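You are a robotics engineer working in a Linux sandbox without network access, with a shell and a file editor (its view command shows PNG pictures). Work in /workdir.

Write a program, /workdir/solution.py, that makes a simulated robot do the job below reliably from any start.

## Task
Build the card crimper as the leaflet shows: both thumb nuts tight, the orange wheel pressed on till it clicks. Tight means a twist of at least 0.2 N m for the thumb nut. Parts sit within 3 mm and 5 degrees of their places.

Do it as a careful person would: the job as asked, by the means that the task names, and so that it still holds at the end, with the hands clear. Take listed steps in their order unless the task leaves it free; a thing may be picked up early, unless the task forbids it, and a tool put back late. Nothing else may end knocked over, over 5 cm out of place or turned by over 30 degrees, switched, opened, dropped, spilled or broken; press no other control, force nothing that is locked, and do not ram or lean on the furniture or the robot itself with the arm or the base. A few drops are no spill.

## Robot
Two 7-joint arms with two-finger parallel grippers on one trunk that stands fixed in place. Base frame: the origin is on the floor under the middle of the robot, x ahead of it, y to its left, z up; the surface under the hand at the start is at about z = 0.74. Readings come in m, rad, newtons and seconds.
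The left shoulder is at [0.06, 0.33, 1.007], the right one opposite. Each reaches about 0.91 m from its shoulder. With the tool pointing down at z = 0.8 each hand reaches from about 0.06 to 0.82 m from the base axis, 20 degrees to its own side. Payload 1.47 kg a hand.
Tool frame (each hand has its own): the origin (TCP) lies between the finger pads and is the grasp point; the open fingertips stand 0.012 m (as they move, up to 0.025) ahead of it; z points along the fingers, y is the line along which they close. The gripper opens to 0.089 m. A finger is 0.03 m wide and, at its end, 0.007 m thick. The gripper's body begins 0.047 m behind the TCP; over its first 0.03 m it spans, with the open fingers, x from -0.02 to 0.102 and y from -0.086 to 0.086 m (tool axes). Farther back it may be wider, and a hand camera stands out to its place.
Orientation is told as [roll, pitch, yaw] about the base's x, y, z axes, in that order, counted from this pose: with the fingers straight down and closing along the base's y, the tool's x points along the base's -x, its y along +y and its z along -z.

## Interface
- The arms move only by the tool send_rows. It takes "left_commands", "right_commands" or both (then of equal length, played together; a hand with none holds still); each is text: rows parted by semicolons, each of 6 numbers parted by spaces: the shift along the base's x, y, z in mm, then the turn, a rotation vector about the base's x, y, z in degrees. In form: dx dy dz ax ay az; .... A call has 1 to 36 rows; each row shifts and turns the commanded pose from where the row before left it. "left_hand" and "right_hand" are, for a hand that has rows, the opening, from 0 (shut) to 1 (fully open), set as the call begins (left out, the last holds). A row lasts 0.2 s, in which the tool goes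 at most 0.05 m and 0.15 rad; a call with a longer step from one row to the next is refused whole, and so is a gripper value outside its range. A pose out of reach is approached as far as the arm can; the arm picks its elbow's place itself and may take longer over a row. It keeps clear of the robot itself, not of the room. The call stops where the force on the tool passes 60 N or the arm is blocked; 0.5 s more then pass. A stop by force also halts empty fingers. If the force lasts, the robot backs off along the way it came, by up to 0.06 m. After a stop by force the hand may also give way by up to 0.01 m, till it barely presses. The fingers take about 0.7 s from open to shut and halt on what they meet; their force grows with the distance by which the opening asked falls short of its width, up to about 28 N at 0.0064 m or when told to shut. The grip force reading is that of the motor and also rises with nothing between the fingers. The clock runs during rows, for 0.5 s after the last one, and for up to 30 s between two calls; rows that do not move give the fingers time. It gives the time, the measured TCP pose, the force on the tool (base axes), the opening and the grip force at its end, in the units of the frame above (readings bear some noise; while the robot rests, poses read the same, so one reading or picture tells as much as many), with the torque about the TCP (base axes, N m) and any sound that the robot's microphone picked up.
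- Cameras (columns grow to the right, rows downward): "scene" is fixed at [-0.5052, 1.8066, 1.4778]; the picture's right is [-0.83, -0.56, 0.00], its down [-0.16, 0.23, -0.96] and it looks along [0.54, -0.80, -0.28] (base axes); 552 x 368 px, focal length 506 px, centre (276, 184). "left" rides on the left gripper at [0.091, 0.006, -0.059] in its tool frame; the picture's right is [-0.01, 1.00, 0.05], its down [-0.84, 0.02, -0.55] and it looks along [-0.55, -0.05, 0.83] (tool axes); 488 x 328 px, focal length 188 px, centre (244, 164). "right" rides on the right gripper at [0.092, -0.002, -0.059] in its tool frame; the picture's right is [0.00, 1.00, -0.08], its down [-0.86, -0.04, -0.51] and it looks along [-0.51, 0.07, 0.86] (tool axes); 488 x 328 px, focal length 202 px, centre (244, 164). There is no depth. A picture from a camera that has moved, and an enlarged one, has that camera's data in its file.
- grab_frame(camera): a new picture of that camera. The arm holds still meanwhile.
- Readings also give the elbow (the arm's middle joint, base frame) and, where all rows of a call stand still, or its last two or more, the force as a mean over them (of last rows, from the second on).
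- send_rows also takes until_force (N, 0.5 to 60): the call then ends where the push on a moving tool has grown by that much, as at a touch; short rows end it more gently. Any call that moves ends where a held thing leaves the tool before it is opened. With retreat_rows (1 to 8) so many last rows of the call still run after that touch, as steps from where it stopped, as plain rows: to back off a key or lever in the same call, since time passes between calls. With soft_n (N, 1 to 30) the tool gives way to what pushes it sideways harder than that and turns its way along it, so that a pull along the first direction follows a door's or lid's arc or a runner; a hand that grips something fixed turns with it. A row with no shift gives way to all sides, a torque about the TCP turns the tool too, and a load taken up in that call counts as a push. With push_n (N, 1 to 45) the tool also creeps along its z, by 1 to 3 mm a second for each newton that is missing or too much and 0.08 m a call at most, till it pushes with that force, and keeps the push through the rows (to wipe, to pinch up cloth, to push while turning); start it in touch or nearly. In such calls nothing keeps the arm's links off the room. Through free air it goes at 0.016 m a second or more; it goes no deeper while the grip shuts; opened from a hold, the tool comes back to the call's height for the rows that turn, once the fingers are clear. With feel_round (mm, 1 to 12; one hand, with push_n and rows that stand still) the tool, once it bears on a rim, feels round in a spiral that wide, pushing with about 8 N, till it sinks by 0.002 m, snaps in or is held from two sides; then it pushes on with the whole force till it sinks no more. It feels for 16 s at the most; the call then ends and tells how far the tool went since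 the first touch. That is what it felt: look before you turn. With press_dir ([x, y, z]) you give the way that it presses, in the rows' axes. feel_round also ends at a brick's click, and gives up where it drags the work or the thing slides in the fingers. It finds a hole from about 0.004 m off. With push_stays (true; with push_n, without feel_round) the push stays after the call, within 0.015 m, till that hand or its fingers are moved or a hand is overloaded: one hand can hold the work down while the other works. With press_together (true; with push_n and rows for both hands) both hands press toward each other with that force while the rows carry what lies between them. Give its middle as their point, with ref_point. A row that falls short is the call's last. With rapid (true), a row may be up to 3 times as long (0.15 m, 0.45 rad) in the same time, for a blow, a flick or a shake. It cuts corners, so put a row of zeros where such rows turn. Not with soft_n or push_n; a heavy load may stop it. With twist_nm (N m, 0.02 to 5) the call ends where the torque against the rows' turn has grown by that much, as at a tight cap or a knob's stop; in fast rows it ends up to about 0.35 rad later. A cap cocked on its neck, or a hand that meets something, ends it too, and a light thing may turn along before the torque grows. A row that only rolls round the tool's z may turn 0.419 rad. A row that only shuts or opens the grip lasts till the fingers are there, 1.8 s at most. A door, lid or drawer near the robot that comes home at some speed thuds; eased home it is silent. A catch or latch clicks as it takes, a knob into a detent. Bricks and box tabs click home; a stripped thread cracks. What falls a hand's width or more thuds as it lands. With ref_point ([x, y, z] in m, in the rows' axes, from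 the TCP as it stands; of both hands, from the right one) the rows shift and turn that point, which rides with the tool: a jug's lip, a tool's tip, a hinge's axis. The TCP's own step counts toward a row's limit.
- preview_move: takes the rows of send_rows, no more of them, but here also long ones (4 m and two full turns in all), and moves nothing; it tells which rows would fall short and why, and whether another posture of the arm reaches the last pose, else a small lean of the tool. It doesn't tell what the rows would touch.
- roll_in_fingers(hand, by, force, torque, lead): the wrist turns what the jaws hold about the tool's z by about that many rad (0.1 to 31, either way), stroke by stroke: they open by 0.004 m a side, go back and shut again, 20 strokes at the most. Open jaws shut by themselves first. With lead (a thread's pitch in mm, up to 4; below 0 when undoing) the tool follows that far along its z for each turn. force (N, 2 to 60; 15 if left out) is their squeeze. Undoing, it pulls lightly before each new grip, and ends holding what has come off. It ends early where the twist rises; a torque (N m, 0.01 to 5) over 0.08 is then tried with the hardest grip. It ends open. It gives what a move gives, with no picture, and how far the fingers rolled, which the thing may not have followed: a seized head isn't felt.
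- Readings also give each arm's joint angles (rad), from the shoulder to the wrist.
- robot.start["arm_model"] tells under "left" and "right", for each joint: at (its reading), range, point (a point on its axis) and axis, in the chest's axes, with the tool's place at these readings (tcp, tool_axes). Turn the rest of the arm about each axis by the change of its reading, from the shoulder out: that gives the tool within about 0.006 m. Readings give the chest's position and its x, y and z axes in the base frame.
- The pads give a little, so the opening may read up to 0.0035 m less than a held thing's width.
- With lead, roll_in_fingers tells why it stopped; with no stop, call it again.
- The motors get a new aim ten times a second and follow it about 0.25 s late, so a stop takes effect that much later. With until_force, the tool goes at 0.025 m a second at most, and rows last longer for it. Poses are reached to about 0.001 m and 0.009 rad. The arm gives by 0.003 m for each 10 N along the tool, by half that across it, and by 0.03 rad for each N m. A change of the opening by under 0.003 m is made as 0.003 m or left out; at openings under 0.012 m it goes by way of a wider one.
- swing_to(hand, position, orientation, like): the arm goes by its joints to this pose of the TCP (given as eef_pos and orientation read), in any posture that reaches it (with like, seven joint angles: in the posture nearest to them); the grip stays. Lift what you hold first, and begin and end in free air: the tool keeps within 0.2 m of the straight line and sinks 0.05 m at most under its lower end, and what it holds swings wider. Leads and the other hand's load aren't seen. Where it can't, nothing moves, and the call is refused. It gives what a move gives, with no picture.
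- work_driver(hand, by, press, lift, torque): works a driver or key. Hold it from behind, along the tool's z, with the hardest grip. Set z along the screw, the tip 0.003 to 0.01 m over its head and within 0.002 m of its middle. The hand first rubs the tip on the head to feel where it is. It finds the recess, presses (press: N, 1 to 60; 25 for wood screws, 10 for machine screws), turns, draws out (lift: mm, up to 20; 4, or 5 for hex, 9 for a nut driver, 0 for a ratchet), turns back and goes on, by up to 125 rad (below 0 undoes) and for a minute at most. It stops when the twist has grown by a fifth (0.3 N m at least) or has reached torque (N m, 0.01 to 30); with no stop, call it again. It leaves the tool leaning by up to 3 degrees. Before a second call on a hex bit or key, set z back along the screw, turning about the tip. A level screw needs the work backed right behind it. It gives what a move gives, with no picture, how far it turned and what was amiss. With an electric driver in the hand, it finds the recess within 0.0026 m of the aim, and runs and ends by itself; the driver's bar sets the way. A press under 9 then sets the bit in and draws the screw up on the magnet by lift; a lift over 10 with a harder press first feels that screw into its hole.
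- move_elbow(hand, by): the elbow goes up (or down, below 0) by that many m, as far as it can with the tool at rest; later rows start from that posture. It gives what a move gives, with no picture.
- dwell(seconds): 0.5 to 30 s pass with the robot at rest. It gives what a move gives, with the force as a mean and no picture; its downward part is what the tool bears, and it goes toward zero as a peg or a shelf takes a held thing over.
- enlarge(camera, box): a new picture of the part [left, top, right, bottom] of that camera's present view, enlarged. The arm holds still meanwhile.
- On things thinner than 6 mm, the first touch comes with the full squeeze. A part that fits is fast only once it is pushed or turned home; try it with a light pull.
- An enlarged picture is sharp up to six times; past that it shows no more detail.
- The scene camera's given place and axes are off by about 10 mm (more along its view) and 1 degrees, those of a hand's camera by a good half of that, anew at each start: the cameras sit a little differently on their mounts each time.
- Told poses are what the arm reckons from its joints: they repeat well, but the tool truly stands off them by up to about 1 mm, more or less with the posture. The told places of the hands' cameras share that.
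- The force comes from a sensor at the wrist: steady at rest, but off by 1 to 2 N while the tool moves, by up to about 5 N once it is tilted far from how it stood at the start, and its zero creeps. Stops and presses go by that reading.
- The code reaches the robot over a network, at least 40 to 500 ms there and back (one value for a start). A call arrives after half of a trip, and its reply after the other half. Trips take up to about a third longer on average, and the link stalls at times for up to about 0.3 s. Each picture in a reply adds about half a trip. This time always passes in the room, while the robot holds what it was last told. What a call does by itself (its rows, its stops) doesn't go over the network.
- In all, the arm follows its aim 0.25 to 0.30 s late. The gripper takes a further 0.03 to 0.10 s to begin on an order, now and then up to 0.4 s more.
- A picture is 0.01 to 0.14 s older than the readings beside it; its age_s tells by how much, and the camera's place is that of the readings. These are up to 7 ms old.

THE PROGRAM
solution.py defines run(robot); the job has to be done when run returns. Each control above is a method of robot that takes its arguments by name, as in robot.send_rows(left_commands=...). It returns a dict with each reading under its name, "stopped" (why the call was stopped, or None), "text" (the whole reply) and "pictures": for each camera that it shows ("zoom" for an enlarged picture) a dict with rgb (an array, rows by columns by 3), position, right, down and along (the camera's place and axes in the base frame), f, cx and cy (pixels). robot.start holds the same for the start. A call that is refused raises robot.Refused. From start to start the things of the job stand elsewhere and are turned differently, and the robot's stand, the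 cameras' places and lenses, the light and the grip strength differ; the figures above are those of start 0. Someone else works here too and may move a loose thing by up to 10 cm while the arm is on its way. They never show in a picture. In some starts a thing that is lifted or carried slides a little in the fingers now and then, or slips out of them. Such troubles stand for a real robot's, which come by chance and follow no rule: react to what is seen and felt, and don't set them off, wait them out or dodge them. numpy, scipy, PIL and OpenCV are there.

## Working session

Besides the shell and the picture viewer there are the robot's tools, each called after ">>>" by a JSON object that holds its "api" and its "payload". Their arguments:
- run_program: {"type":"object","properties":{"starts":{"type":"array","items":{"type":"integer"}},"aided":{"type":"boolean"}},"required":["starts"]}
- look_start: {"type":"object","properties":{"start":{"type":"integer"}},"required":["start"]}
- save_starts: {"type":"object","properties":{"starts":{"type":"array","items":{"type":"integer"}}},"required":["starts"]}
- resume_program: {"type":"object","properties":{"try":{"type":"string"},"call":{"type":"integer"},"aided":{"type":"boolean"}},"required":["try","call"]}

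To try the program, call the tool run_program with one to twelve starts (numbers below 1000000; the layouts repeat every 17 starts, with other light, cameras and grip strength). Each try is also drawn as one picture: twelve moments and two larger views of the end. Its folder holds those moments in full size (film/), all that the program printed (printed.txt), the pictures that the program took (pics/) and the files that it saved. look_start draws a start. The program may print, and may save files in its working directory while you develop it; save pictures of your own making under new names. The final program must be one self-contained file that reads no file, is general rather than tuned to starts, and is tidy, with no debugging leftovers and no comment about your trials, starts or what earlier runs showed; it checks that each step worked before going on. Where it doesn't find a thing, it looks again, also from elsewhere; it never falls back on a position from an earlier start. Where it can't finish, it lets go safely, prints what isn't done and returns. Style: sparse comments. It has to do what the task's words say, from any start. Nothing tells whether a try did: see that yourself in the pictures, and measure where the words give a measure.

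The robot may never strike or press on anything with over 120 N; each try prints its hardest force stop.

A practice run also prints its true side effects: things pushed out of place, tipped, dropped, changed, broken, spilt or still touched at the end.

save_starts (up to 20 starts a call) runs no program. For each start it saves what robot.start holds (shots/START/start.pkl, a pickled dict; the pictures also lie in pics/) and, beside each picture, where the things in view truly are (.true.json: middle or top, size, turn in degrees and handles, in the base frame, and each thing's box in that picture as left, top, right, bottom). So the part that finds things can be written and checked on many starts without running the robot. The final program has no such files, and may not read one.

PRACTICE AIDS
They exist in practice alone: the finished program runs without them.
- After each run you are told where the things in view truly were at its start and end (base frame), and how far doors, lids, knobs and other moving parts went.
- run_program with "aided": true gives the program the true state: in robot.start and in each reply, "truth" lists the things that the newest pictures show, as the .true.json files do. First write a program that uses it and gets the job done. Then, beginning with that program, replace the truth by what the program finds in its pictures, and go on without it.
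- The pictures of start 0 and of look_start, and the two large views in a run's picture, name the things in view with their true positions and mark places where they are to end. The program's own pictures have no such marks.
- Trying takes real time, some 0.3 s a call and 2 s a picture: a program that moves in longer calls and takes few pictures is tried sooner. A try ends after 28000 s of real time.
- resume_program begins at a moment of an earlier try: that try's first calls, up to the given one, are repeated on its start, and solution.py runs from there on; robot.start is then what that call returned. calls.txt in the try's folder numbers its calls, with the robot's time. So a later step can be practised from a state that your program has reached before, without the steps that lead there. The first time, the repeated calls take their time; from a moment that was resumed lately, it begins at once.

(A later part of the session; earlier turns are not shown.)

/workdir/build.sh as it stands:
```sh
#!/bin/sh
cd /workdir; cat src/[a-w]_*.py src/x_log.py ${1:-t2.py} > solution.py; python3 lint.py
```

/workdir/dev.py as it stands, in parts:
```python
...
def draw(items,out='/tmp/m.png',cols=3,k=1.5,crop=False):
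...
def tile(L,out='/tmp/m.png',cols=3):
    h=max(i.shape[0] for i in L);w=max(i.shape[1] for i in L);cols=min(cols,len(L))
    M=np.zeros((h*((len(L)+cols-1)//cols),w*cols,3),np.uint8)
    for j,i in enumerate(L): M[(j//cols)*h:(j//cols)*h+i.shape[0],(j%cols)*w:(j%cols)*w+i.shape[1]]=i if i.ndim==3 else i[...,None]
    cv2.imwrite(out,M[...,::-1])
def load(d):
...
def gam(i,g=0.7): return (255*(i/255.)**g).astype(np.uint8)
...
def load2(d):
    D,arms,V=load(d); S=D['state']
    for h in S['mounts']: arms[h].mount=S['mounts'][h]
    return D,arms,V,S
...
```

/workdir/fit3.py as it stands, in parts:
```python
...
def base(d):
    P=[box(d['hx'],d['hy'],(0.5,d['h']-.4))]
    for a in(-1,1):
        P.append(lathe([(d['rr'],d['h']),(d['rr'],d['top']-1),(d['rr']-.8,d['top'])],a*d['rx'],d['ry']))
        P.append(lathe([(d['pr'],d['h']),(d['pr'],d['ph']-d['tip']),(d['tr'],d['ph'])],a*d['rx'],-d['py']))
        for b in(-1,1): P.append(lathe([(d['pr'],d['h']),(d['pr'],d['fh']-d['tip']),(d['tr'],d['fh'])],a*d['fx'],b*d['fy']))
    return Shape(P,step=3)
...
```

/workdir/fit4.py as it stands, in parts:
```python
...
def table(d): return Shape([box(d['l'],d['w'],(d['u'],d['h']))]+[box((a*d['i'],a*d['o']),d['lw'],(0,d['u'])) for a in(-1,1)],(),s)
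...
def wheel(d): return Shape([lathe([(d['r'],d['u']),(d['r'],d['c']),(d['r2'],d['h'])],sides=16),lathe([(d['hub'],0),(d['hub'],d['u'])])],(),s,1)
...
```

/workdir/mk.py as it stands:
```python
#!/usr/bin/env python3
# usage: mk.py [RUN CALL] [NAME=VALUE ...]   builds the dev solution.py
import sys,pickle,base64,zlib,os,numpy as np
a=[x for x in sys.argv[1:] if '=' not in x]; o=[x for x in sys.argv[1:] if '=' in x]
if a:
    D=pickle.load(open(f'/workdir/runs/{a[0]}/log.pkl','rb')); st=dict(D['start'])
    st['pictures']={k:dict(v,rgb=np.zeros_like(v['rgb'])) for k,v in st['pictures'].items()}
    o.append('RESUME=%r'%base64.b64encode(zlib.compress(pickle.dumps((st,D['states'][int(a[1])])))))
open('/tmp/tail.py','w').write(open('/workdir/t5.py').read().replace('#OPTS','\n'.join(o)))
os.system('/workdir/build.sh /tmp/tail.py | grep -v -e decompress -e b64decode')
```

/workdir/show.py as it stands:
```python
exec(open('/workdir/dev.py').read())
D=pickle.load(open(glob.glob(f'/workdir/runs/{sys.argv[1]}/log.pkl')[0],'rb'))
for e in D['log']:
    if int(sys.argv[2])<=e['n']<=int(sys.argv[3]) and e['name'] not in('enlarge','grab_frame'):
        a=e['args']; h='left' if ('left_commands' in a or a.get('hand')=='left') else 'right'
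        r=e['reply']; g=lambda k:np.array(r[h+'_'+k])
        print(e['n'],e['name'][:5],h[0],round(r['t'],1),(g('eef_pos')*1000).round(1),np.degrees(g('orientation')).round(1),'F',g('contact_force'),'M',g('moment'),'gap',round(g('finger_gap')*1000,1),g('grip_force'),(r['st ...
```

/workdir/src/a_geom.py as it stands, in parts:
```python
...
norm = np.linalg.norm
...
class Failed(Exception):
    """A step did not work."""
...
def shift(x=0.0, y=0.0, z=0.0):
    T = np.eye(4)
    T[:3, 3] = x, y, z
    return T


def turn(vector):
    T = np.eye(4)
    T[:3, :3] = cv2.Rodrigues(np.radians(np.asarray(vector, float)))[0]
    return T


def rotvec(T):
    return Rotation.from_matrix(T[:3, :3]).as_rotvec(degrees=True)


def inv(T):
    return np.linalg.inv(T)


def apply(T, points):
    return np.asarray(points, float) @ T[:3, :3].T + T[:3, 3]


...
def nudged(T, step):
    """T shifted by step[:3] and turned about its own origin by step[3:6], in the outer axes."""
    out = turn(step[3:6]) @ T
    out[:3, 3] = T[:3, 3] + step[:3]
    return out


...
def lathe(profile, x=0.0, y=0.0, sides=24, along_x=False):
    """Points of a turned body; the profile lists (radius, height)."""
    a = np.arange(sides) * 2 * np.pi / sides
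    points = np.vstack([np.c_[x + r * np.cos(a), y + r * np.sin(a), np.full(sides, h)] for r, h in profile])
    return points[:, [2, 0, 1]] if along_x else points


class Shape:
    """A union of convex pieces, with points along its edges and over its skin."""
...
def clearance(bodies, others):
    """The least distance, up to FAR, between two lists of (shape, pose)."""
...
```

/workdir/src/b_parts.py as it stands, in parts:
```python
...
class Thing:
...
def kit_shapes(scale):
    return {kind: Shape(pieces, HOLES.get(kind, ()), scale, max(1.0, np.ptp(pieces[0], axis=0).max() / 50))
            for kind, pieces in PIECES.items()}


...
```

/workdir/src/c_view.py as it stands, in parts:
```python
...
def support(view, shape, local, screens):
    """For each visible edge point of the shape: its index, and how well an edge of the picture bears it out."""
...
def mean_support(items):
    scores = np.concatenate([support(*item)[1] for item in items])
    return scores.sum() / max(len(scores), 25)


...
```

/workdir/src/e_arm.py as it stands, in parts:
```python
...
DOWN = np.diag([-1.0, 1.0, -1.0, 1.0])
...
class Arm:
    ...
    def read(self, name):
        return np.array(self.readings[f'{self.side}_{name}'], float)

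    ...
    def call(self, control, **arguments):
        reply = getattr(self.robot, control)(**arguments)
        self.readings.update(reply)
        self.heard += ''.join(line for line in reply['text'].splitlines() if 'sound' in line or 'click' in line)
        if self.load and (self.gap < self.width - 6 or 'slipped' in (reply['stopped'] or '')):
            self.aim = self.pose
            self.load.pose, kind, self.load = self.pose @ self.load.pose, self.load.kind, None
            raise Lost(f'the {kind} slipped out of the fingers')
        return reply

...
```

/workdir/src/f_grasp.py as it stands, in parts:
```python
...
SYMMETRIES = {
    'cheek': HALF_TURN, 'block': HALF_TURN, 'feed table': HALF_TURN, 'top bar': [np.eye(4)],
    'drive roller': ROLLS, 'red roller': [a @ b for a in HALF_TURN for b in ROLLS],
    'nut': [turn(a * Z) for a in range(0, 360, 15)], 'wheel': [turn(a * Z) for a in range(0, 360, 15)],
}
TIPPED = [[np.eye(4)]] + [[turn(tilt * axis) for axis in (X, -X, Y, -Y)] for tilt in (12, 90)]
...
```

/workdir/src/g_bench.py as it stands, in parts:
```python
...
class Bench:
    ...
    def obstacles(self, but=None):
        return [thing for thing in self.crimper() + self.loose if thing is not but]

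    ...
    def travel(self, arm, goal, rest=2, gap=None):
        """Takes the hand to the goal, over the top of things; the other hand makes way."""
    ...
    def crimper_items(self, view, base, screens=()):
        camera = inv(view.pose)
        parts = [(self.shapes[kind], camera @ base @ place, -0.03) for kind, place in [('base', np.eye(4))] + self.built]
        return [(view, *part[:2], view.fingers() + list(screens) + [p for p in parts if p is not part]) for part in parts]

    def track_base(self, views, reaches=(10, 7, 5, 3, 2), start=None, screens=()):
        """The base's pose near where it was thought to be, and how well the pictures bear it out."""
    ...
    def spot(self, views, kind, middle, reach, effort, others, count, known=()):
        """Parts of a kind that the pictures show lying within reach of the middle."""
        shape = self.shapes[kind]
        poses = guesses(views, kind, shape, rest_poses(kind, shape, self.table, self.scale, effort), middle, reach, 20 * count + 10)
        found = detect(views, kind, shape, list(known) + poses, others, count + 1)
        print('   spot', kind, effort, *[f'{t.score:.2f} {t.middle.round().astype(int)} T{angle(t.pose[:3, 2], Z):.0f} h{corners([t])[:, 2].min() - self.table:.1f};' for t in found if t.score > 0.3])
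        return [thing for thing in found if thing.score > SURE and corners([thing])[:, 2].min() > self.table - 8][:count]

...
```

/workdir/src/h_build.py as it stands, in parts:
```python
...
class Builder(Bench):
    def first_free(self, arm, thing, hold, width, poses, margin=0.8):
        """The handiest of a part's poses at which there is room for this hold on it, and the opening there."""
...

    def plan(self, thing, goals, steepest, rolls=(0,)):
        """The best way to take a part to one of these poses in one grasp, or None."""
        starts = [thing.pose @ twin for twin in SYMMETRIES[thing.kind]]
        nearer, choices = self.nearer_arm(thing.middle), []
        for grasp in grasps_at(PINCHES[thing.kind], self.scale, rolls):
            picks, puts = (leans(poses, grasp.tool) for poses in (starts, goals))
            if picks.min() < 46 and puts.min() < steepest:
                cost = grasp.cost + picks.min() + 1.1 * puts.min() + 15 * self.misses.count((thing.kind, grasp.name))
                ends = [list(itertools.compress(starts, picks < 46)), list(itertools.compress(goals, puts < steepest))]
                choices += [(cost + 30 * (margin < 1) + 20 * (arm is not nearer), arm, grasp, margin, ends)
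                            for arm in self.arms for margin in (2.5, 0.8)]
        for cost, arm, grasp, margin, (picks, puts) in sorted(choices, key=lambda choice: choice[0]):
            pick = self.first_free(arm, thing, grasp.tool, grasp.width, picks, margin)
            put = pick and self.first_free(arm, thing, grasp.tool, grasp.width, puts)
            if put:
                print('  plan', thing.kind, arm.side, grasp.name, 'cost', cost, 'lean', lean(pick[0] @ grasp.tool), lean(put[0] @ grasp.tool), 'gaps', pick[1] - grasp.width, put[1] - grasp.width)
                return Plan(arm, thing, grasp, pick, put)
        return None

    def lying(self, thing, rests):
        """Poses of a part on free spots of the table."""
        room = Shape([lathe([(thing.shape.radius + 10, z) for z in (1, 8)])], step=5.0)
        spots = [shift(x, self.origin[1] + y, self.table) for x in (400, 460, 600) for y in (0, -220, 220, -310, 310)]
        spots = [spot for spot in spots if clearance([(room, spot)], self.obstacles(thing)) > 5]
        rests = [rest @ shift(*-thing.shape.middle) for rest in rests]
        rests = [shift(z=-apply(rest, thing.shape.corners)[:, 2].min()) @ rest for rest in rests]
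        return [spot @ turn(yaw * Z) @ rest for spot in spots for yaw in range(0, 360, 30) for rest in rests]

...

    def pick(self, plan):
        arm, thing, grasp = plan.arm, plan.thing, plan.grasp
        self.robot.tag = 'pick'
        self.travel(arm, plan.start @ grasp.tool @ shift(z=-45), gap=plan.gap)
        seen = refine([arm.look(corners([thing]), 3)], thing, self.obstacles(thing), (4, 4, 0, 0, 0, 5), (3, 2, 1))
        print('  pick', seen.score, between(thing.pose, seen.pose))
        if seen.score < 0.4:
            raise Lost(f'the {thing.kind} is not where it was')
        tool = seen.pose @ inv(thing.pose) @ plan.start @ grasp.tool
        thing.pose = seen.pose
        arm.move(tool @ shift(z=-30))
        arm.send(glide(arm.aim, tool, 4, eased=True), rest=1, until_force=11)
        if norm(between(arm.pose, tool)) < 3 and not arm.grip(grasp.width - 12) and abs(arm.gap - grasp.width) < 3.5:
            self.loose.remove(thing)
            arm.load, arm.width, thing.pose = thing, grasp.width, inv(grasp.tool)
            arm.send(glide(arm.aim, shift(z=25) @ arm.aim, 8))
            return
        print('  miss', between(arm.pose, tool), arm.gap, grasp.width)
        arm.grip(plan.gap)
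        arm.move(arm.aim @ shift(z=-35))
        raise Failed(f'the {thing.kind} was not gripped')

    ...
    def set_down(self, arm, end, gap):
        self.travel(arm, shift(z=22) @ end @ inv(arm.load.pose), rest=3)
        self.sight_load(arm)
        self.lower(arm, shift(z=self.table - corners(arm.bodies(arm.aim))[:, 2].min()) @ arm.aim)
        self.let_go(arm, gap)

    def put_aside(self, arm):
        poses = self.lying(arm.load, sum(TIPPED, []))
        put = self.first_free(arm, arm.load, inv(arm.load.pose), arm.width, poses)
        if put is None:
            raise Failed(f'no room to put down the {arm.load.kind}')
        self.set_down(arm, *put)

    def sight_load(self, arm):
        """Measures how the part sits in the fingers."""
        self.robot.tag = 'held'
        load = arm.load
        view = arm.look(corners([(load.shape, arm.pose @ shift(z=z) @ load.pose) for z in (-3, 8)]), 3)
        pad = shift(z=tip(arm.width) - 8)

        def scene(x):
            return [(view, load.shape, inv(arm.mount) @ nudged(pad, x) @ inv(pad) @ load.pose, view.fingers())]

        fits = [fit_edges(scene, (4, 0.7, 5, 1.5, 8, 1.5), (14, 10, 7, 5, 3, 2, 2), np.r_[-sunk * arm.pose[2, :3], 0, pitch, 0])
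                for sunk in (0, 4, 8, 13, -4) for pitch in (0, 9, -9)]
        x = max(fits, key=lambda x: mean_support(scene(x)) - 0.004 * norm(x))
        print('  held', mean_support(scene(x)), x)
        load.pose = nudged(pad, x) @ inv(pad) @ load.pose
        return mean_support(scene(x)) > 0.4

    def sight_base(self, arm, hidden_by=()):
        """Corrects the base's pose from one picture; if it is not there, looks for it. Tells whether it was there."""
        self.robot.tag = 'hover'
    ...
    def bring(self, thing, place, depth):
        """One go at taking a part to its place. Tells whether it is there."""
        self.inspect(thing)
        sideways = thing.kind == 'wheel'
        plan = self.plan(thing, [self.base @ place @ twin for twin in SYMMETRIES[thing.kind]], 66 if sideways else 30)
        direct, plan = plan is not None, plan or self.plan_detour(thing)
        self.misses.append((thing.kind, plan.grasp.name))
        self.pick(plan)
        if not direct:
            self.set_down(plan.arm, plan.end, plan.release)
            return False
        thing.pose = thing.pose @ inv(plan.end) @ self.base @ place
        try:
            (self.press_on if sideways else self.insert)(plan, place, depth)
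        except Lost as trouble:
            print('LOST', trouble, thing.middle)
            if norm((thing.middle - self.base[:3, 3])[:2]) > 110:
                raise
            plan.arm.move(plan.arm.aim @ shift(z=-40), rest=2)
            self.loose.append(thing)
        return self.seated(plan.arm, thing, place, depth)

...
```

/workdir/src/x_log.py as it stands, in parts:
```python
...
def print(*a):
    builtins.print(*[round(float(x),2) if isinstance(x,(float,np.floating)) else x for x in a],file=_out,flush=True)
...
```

```bash
cd /workdir && cut -c1-400 $(ls -dt runs/*/ | head -1)log.txt | grep -v "TOUCH$"
```

```text
STEP nut 0 call 0
   spot nut 0 0.80 [ 563 -226  765] T0 h8.6;
  plan nut right ((0, 0, 11.5), 27.5, 0, 0, 6) cost 0.0 lean 0.0 0.0 gaps 20.0 20.0
  pick 0.76 [ 0.13 -0.01  0.    0.    0.    0.63]
  held 0.69 [ 0.32  0.03 -0.16  0.16  0.03 -0.04]
  base 0.74 [0.22 0.41 0.2 ]
  lowered -0.09 False
  base 0.77 [ 0.   -0.18 -0.19]
  located 0.86 [0.08 0.15 0.87] 0.05
  base 0.77 [-0.01 -0.02  0.01]
  located 0.87 [0.12 0.1  6.25] 0.16
   [31] fingers rolled: 18.5 | strokes: 7
  base 0.68 [ 0.26  0.   -0.64]
  located 0.79 [-0.05 -0.66  2.91] 0.09
   [38] fingers rolled: 17.575 | strokes: 8 | stopped: the twist at the wrist rose to the torque asked for
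  base 0.75 [-2.16  0.17 -1.87]
  located 0.86 [ 0.12 -0.28  0.07] 0.08
  cpu 3.41
STEP nut 0 call 41
   spot nut 0 0.80 [ 631 -250  765] T0 h8.6;
  plan nut right ((0, 0, 11.5), 27.5, 0, 0, 6) cost 0.0 lean 0.0 0.0 gaps 20.0 20.0
  pick 0.74 [-0.22  0.32  0.    0.   -0.    0.24]
  held 0.97 [ 0.99  0.06  0.42 -0.04 -0.21  0.06]
TROUBLE Failed('the nut could not be lined up')
  held 0.98 [ 0.04  0.   -0.04  0.02 -0.06  0.09]
  lowered -0.81 False
STEP nut 1 call 66
   spot nut 0 0.82 [ 399 -265  756] T0 h-0.4;
  plan nut right ((0, 0, 11.5), 27.5, 0, 0, 3) cost 12.0 lean 0.0 0.0 gaps 20.0 20.0
  pick 0.82 [ 0.16  0.09  0.   -0.    0.   -0.56]
  held 0.96 [ 0.17  0.07  0.57  0.05  0.04 -0.  ]
TROUBLE Failed('the nut could not be lined up')
  held 0.98 [ 0.02 -0.   -0.01 -0.05 -0.03 -0.  ]
  lowered -0.87 False
STEP nut 2 call 92
   spot nut 0 0.85 [ 401 -263  755] T0 h-0.8;
  plan nut right ((0, 0, 11.5), 27.5, 0, 0, 6) cost 15.0 lean 0.0 0.0 gaps 20.0 20.0
  pick 0.8 [ 0.02 -0.07  0.   -0.    0.   -0.23]
  held 0.94 [ 1.05  0.04  0.32 -0.38  0.26  0.64]
TROUBLE Failed('the nut could not be lined up')
  held 0.95 [ 0.07 -0.   -0.06 -0.06 -0.08  0.76]
  lowered -0.6 True
STEP nut 3 call 117
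   spot nut 0 0.85 [ 399 -264  756] T0 h-0.5;
  plan nut right ((0, 0, 11.5), 27.5, 8, 0, 6) cost 16.8 lean 8.0 8.0 gaps 20.0 20.0
  pick 0.8 [ 0.13 -0.45  0.    0.    0.   -0.13]
  held 0.95 [-0.09  0.08  0.42  0.22 -0.18 -0.21]
  base 0.73 [-0.24 -0.69 -0.14]
  lowered 0.19 True
  base 0.7 [ 0.2  -0.53 -0.15]
  located 0.84 [-0.21 -0.01  0.76] 0.29
  base 0.7 [-0.01  0.02 -0.02]
  located 0.85 [-0.19 -0.03  6.11] 0.29
   [147] fingers rolled: 18.326 | strokes: 7
  base 0.77 [ 0.66 -0.12  0.2 ]
  located 0.86 [-0.07 -0.33  2.61] 0.14
   [154] fingers rolled: 17.733 | strokes: 8 | stopped: the twist at the wrist rose to the torque asked for
  base 0.31 [ 3.64  1.52 -3.19]
find_base [418.85 -25.62 747.12] -84.12 [0.37 0.28 0.79 0.58 0.79 0.58 0.58 0.79] 0.79
  base 0.67 [ 0.26 -0.14  0.06]
  located 0.73 [ 0.26 -0.36 -0.34] 0.16
  cpu 14.41
  turn 4.06
STEP wheel 0 call 163
   spot wheel 0 0.77 [ 699 -373  770] T0 h9.2;
  plan wheel right ((0, 0, 15), 41.6, -36, 0, 6) cost 95.4 lean 36.0 54.0 gaps 20.0 20.0
  pick 0.84 [ 0.37 -1.87  0.    0.    0.   -0.2 ]
  held 0.96 [ 0.6   0.07  1.47  0.02 -0.08  0.1 ]
TROUBLE Failed('the wheel could not be lined up')
   [182] heard: thud | stopped (right hand): the held thing left the tool
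   spot wheel 0 0.86 [ 428 -325  761] T180 h0.6;
STEP wheel 1 call 195
   spot wheel 0 0.87 [ 427 -325  760] T180 h-0.3;
  plan wheel right ((0, 0, 15), 41.6, 152, 0, 0) cost 120.2 lean 28.0 62.0 gaps 20.0 20.0
  pick 0.83 [ 0.9  -0.21  0.    0.   -0.    0.05]
  held 0.9 [ 0.54  0.05  0.73 -0.16  0.05 -0.2 ]
  lowered -1.02 False
STEP wheel 2 call 216
   spot wheel 0
   spot wheel 1 0.79 [460 172 768] T80 h-1.6;
  plan wheel left ((0, 0, 15), 41.6, 82, 0, 6) cost 10.65 lean 1.85 30.95 gaps 20.0 20.0
  pick 0.72 [ 0.1   0.33  0.   -0.    0.   -0.14]
  held 0.77 [ 0.45 -0.01 -0.96  0.49  0.17 -0.29]
  base 0.62 [-0.54 -3.29 -0.19]
TROUBLE Failed('the right arm cannot get there: it found no way there; nothing moved')
re; nothing moved

During handling of the above exception, another exception occurred:

Traceback (most recent call last):
  File "solution.py", line 1610, in run
    b.next_step(); print('  cpu',time.process_time()-t0)
    ~~~~~~~~~~~^^
  File "solution.py", line 1556, in next_step
    self.fit_part(kind, place, depth)
    ~~~~~~~~~~~~~^^^^^^^^^^^^^^^^^^^^
  File "solution.py", line 1446, in fit_part
    self.free_hands()
    ~~~~~~~~~~~~~~~^^
  File "solution.py", line 1453, in free_hands
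    self.put_aside(arm)
    ~~~~~~~~~~~~~~^^^^^
  File "solution.py", line 1324, in put_aside
    raise Failed(f'no room to put down the {arm.load.kind}')
<run_path>.Failed: no room to put down the wheel
```

```bash
cd /workdir && export OMP_NUM_THREADS=1 && python3 show.py 022_start13 174 183; python3 - <<'E'
exec(open('/workdir/dev.py').read())
D,arms,V,S=load2('022_start13')
tile([gam(v.rgb) for v in V if v.n>163 and v.tag in('held',)]+[gam(v.rgb) for v in V if v.n>216 and v.tag in('pick',)],cols=4)
print({k:v for k,v in D['log'][181]['reply'].items() if not k.startswith(('left','right','chest','text'))})
E
```

```text
174 send_ r 1404.6 [ 700.3 -383.8  785.8] [ -0.1 -35.9  97.8] F [-0.8 -0.5  1.3] M [-0.02 -0.11 -0.08] gap 64.1 0.0 
175 send_ r 1406.4 [ 700.4 -383.9  786. ] [ -0.1 -35.9  97.8] F [-0.5 -0.7  1.7] M [ 0.02 -0.08 -0.07] gap 44.5 28.1 
176 send_ r 1408.1 [ 700.2 -384.   810.4] [ -0.1 -35.9  97.8] F [-1.1 -0.7  1.4] M [ 0.   -0.16 -0.12] gap 44.5 28.2 
177 send_ r 1410.4 [ 700.7 -384.3  921.2] [ -0.1 -35.9  97.8] F [-0.8 -0.9  1.1] M [ 0.03 -0.12 -0.1 ] gap 44.5 28.0 
178 swing r 1415.5 [ 432.1 -155.1  923.9] [  0.1  54.2 -84. ] F [-0.9 -0.8  1.6] M [-0.1  -0.1  -0.14] gap 44.5 28.0 
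179 send_ r 1418.6 [ 432.1 -154.5  799.2] [  0.2  53.8 -83.8] F [-1.2 -0.9  1.7] M [-0.11 -0.13 -0.16] gap 44.5 27.5 
181 send_ r 1421.8 [ 432.4 -155.1  924.9] [  0.2  53.8 -83.8] F [-0.6 -1.   1.4] M [-0.05 -0.07 -0.11] gap 44.5 28.2 
182 swing r 1423.5 [ 431.2 -175.3  920. ] [ -0.1  42.3 -92.2] F [-1.  -0.4  2. ] M [-0.07 -0.12 -0.11] gap 32.0 0.0 stopped (right hand): the held thing left the tool; the commanded pose
183 send_ r 1425.8 [ 431.7 -175.8  919.3] [ -0.3  42.4 -92.4] F [-0.7 -0.9  1.5] M [-0.02 -0.08 -0.08] gap 88.7 0.0 
{'stopped': 'stopped (right hand): the held thing left the tool; the commanded pose is now the measured one', 't': 1423.5, 'heard': 'thud', 'stopped (right hand)': 'the held thing left the tool; the commanded pose is now the measured one', 'pictures': {}}
```

View /tmp/m.png

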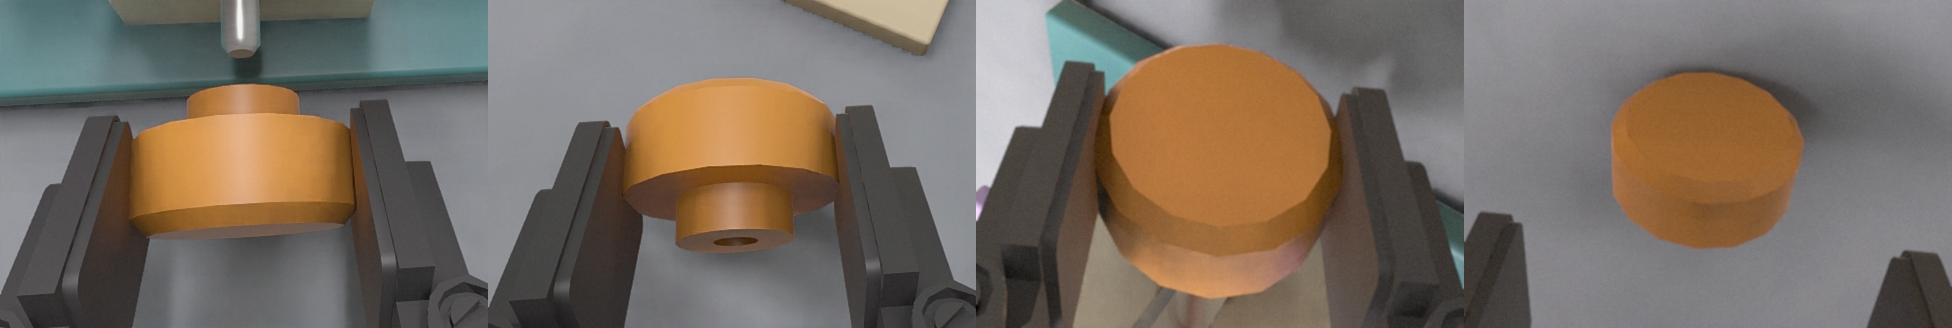

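```bash
cd /workdir && python3 - <<'E'
s=open('src/h_build.py').read()
s=s.replace('''        print('  held', mean_support(scene(x)), x)
        load.pose = nudged(pad, x) @ inv(pad) @ load.pose
        return mean_support(scene(x)) > 0.4
''','''        print('  held', mean_support(scene(x)), x)
        if mean_support(scene(x)) < 0.4:
            return False
        load.pose = nudged(pad, x) @ inv(pad) @ load.pose
        return True
''')
s=s.replace("def plan(self, thing, goals, steepest, rolls=(0,)):","def plan(self, thing, goals, arms, steepest, rolls=(0,)):")
s=s.replace("for arm in self.arms for margin in (2.5, 0.8)]","for arm in arms for margin in (2.5, 0.8)]")
s=s.replace("plan = self.plan(thing, [self.base @ place @ twin for twin in SYMMETRIES[thing.kind]], 66 if sideways else 30)",
"goals = [self.base @ place @ twin for twin in SYMMETRIES[thing.kind]]\n        plan = self.plan(thing, goals, [self.right], 66) if sideways else self.plan(thing, goals, self.arms, 30)")
s=s.replace("picks.min() + 1.1 * puts.min()","picks.min() + 0.9 * puts.min()")
a=s.index("    def lying"); b=s.index("    def pick(")
s=s[:a]+'''    def lying(self, thing, rests, near):
        """Poses of a part just over free spots of the table."""
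        room = Shape([lathe([(thing.shape.radius + 15, z) for z in (1, 8)])], step=5.0)
        spots = [shift(x, self.origin[1] + y, self.table) for x in (400, 460, 600) for y in (0, -220, 220, -310, 310)]
        spots = [spot for spot in spots if clearance([(room, spot)], self.obstacles(thing)) > 5]
        spots.sort(key=lambda spot: norm(spot[:3, 3] - near))
        rests = [rest @ shift(*-thing.shape.middle) for rest in rests]
        rests = [shift(z=4 - apply(rest, thing.shape.corners)[:, 2].min()) @ rest for rest in rests]
        return [spot @ turn(yaw * Z) @ rest for spot in spots[:4] for yaw in range(0, 360, 30) for rest in rests]

    def plan_detour(self, thing):
        """A way to set a part down so that it is easier to take: nearer, and more upright."""
        near = self.base[:3, 3] - 250 * Y if thing.kind == 'wheel' else thing.middle
        for rests in TIPPED:
            plan = self.plan(thing, self.lying(thing, rests, near), self.arms, 66, (0, -10, 10, -22, 22))
            if plan:
                return plan
        raise Failed(f'no way to take hold of the {thing.kind}')

'''+s[b:]
s=s.replace("poses = self.lying(arm.load, sum(TIPPED, []))","as_held = turn(rotvec(DOWN @ arm.load.pose))\n        poses = self.lying(arm.load, TIPPED[0] if as_held[2, 2] > 0.7 else [as_held], arm.aim[:3, 3])")
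s=s.replace("put = self.first_free(arm, arm.load, inv(arm.load.pose), arm.width, poses)","put = self.first_free(arm, arm.load, inv(arm.load.pose), arm.width + 2, [shift(z=8) @ pose for pose in poses])")
s=s.replace("self.travel(arm, shift(z=22) @ end","self.travel(arm, shift(z=18) @ end")
open('src/h_build.py','w').write(s)
s=open('src/e_arm.py').read()
s=s.replace("''.join(line for line in reply['text'].splitlines() if 'sound' in line or 'click' in line)","reply.get('heard') or ''").replace("'slipped' in","'held thing left' in")
open('src/e_arm.py','w').write(s)
E
tail -3 runs/022_start13/calls.txt | cut -c1-100; ./mk.py 022_start13 163 VERBOSE=True
```

```text
622 1535.0 s enlarge
623 1537.7 s send_rows
624 1539.0 s swing_to
```

>>> {"api": "resume_program", "payload": {"try": "022_start13", "call": 549}}

```text
start 13: the program ran to its end; ended at 1461 s after 40 calls; force stops 0; side effects: the hand isn't clear of crimp knob; picture: runs/023_start13/film.png
truly, at the start (base frame, m): crimper base middle [0.603, -0.043, 0.808], turned -84.0 degrees; slotted cheek middle [0.734, 0.33, 0.8], turned -90.0 degrees; bearing block middle [0.758, -0.149, 0.768], turned 154.0 degrees; feed table middle [0.743, 0.17, 0.777], turned -147.0 degrees; slotted cheek middle [0.724, 0.234, 0.8], turned 172.0 degrees; bearing block middle [0.553, -0.368, 0.758], turned 29.0 degrees; feed table middle [0.643, 0.35, 0.777], turned 89.0 degrees; long drive roller middle [0.775, -0.255, 0.776], turned 11.0 degrees; red roller middle [0.705, -0.261, 0.776], turned -169.0 degrees; top bar middle [0.578, 0.264, 0.772], turned 95.0 degrees; thumb nut middle [0.564, -0.225, 0.764], turned 145.0 degrees; thumb nut middle [0.632, -0.249, 0.764], turned -133.0 degrees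; hand wheel middle [0.699, -0.373, 0.768], turned 38.0 degrees; peg board middle [0.66, 0.265, 0.757], turned -89.0 degrees; roller board middle [0.685, -0.265, 0.762], turned -79.0 degrees
truly, at the end (base frame, m): crimper base middle [0.415, -0.029, 0.808], turned -76.0 degrees; slotted cheek middle [0.429, -0.086, 0.803], turned 103.0 degrees; bearing block middle [0.429, -0.086, 0.834], turned 103.0 degrees; feed table middle [0.469, -0.016, 0.78], turned 103.0 degrees; slotted cheek middle [0.401, 0.028, 0.803], turned 104.0 degrees; bearing block middle [0.401, 0.028, 0.834], turned 104.0 degrees; feed table middle [0.36, -0.043, 0.78], turned -77.0 degrees; long drive roller middle [0.417, -0.038, 0.788], turned -166.0 degrees; red roller middle [0.415, -0.029, 0.816], turned 14.0 degrees; top bar middle [0.427, -0.027, 0.852], turned -76.0 degrees; thumb nut middle [0.451, -0.08, 0.865], turned -22.0 degrees; hand wheel middle [0.435, -0.111, 0.788], turned 14.0 degrees; roller board middle [0.684, -0.265, 0.762], turned -79.0 degrees; green tea towel middle [0.651, -0.527, 0.766], its own corners [[0.54, -0.574, 0.757], [0.614, -0.487, 0.746], [0.725, -0.5, 0.746], [0.714, -0.658, 0.747]], 31% lying open; peg board middle [0.66, 0.265, 0.757], turned -89.0 degrees
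```

```bash
cd /workdir && cut -c1-220 $(ls -dt runs/*/ | head -1)log.txt | tail -n +12
```

```text
   [10] [ 708.1 -352.6  814.2] [   0.1  -28.  -112. ] F[-1.3  0.2  0.2] M[-0.05 -0.17  0.08] gap 64.4
   [11] [ 702.3 -365.   786.8] [   0.1  -28.  -112. ] F[-1.6  0.2 -0.1] M[-0.05 -0.2   0.09] gap 64.4
   [12] [ 702.3 -364.9  786.8] [   0.  -28. -112.] F[-1.4  0.   0. ] M[-0.05 -0.17  0.09] gap 44.5
   [13] [ 702.1 -365.   811.5] [   0.  -28. -112.] F[-1.3 -0.1 -0.7] M[-0.05 -0.14  0.06] gap 44.5
   [14] [ 702.7 -365.6  922.1] [   0.1  -28.  -112. ] F[-1.4  0.  -0.3] M[-0.04 -0.17  0.07] gap 44.5
   [15] [ 432.2 -156.8  921.7] [  0.1  62.2 -84. ] F[-1.  -1.   1.8] M[-0.14 -0.09 -0.15] gap 44.5
   [16] [ 432.9 -155.1  797.2] [  0.1  61.8 -83.9] F[-1.  -0.8  1.6] M[-0.13 -0.1  -0.14] gap 44.5
  held 0.94 [0.24 0.17 0.97 0.32 0.13 0.5 ]
  base 0.5 [-4.45 -5.46  5.67]
   [19] [ 440.4 -159.8  798. ] [  1.1  61.8 -77.7] F[-1.  -1.   1.6] M[-0.11 -0.12 -0.17] gap 44.5
  held 0.95 [-0.02  0.06 -0.    0.32 -0.01  0.69]
  base 0.52 [-0.89 -0.8   1.17]
   [22] [389.4  76.1 913.4] [ -0.1 -19.9 -77.1] F[ 0.  -0.4 -0.3] M[ 0.05 -0.01 -0.03] gap 68.4
   [23] [389.4  77.  804.1] [ -0.1 -19.8 -77.2] F[-0.1 -0.1 -0.1] M[ 0.03 -0.02 -0.02] gap 33.7
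   [24] [394.2  57.5 804.4] [ -0.1 -19.8 -77.2] F[-1.5  0.8  0.3] M[ 0.04 -0.06 -0.01] gap 33.1
   [25] [ 441.1 -154.2  798. ] [  2.6  61.9 -74.8] F[-0.7 -1.1  1.6] M[-0.1  -0.11 -0.14] gap 44.5
  held 0.96 [ 0.01 -0.   -0.01  0.48 -0.01  0.9 ]
  base 0.51 [ 0.04 -0.2  -0.17]
   [28] [ 439.9 -150.6  798.1] [  4.7  61.4 -73.4] F[-0.9 -1.1  1.9] M[-0.13 -0.11 -0.16] gap 44.5
   [29] [ 435.7 -128.1  797.3] [  4.7  61.3 -73.4] F[ -0.2 -10.2   1.9] M[-0.22 -0.12 -0.08] gap 44.5
  push 11 [-3.56  1.19 -0.21] 
   [30] [ 435.1 -124.9  797.6] [  4.6  61.1 -73.5] F[  1.1 -14.8   0. ] M[-0.17 -0.09  0.03] gap 44.5 | heard: snap
  push 24 [-6.81  1.3   0.09] snap
   [31] [ 435.2 -122.4  797.6] [  4.6  61.  -73.6] F[  2.  -19.9   0.2] M[-0.28 -0.12  0.14] gap 44.5
  push 37 [-9.23  1.95  0.09] snap
   [32] [ 435.1 -119.3  797.4] [  4.6  60.6 -73.8] F[  2.4 -25.5   0.7] M[-0.33 -0.12  0.2 ] gap 44.5
  push 50 [-12.28   2.53  -0.11] snap
   [33] [ 434.6 -119.4  797.7] [  4.8  60.6 -73.8] F[  3.2 -19.6  -0.6] M[-0.31 -0.13  0.01] gap 44.5
   [34] [ 431.9 -112.5  797.5] [  4.8  61.3 -74.1] F[ 1.3 -8.1 -1.1] M[-0.21 -0.02 -0.37] gap 65.5
   [35] [ 437.2 -142.   816.8] [  5.   61.5 -73. ] F[-0.7 -1.   2. ] M[-0.14 -0.1  -0.13] gap 64.8
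   [36] [388.8  81.2 804.2] [  0.  -20.2 -77.4] F[ 0.1 -0.4 -0.3] M[ 0.06  0.   -0.02] gap 33.7
   [37] [389.3  81.2 919.3] [  0.  -20.3 -77.4] F[ 0.1  0.  -0.7] M[-0.01  0.01 -0.03] gap 33.7
   [38] [ 310.1  358.  1016.6] [ -0.1  -0.1 180. ] F[ 0.3 -0.2 -0.6] M[ 0.04  0.02 -0.03] gap 33.7
  base 0.58 [1.75 1.16 0.85]
  located 0.87 [ 0.62  0.27 -1.12] 0.35
  cpu 2.96
END call 40
```

```bash
cd /workdir && export OMP_NUM_THREADS=1 && cat >> dev.py <<'E'
def bench(S):
    b=Builder.__new__(Builder); b.base,b.origin,b.table,b.scale,b.built=S['base'],S['origin'],S['table'],S['scale'],S['built']; b.shapes=kit_shapes(b.scale)
    b.loose=[Thing(k,b.shapes[k],p,s) for k,p,s in S['loose']]; b.misses=[]; b.busy=None; return b
def with_arms(b,D):
    class R: start=D['start']
    r=dict(D['start']); b.left,b.right=b.arms=Arm(R,'left',r),Arm(R,'right',r)
    for a in b.arms: a.mount=D['state']['mounts'][a.side]
    return b
E
python3 - <<'E'
exec(open('/workdir/dev.py').read())
D,arms,V,S=load2('023_start13'); b=bench(S); it=[]
for v in [v for v in V if v.tag=='hover'][2:4]:
    B,q=b.track_base([v],(28,20,14,10,7,5,3,2),shift(414,-32,S['table'])@turn(-77*Z)); print(q); it+=b.crimper_items(v,B)
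    print([ (k[:5],len(s),round(s.mean(),2)) for k,i in zip(['base']+[k for k,_ in b.built],b.crimper_items(v,B)) for s in [support(*i)[1]] if len(s)])
draw(it,k=2)
E
```

```text
0.49950205697082306
[('base', 109, np.float64(0.46)), ('cheek', 14, np.float64(0.95)), ('cheek', 361, np.float64(0.59)), ('drive', 84, np.float64(0.6)), ('red r', 33, np.float64(0.73)), ('block', 66, np.float64(0.64)), ('feed ', 142, np.float64(0.53)), ('feed ', 120, np.float64(0.28)), ('top b', 59, np.float64(0.19)), ('nut', 71, np.float64(0.22))]
0.5351279855728373
[('base', 94, np.float64(0.51)), ('cheek', 84, np.float64(0.97)), ('cheek', 356, np.float64(0.51)), ('drive', 74, np.float64(0.36)), ('red r', 30, np.float64(0.63)), ('block', 56, np.float64(0.52)), ('feed ', 193, np.float64(0.61)), ('feed ', 89, np.float64(0.43)), ('top b', 89, np.float64(0.45)), ('nut', 163, np.float64(0.46))]
```

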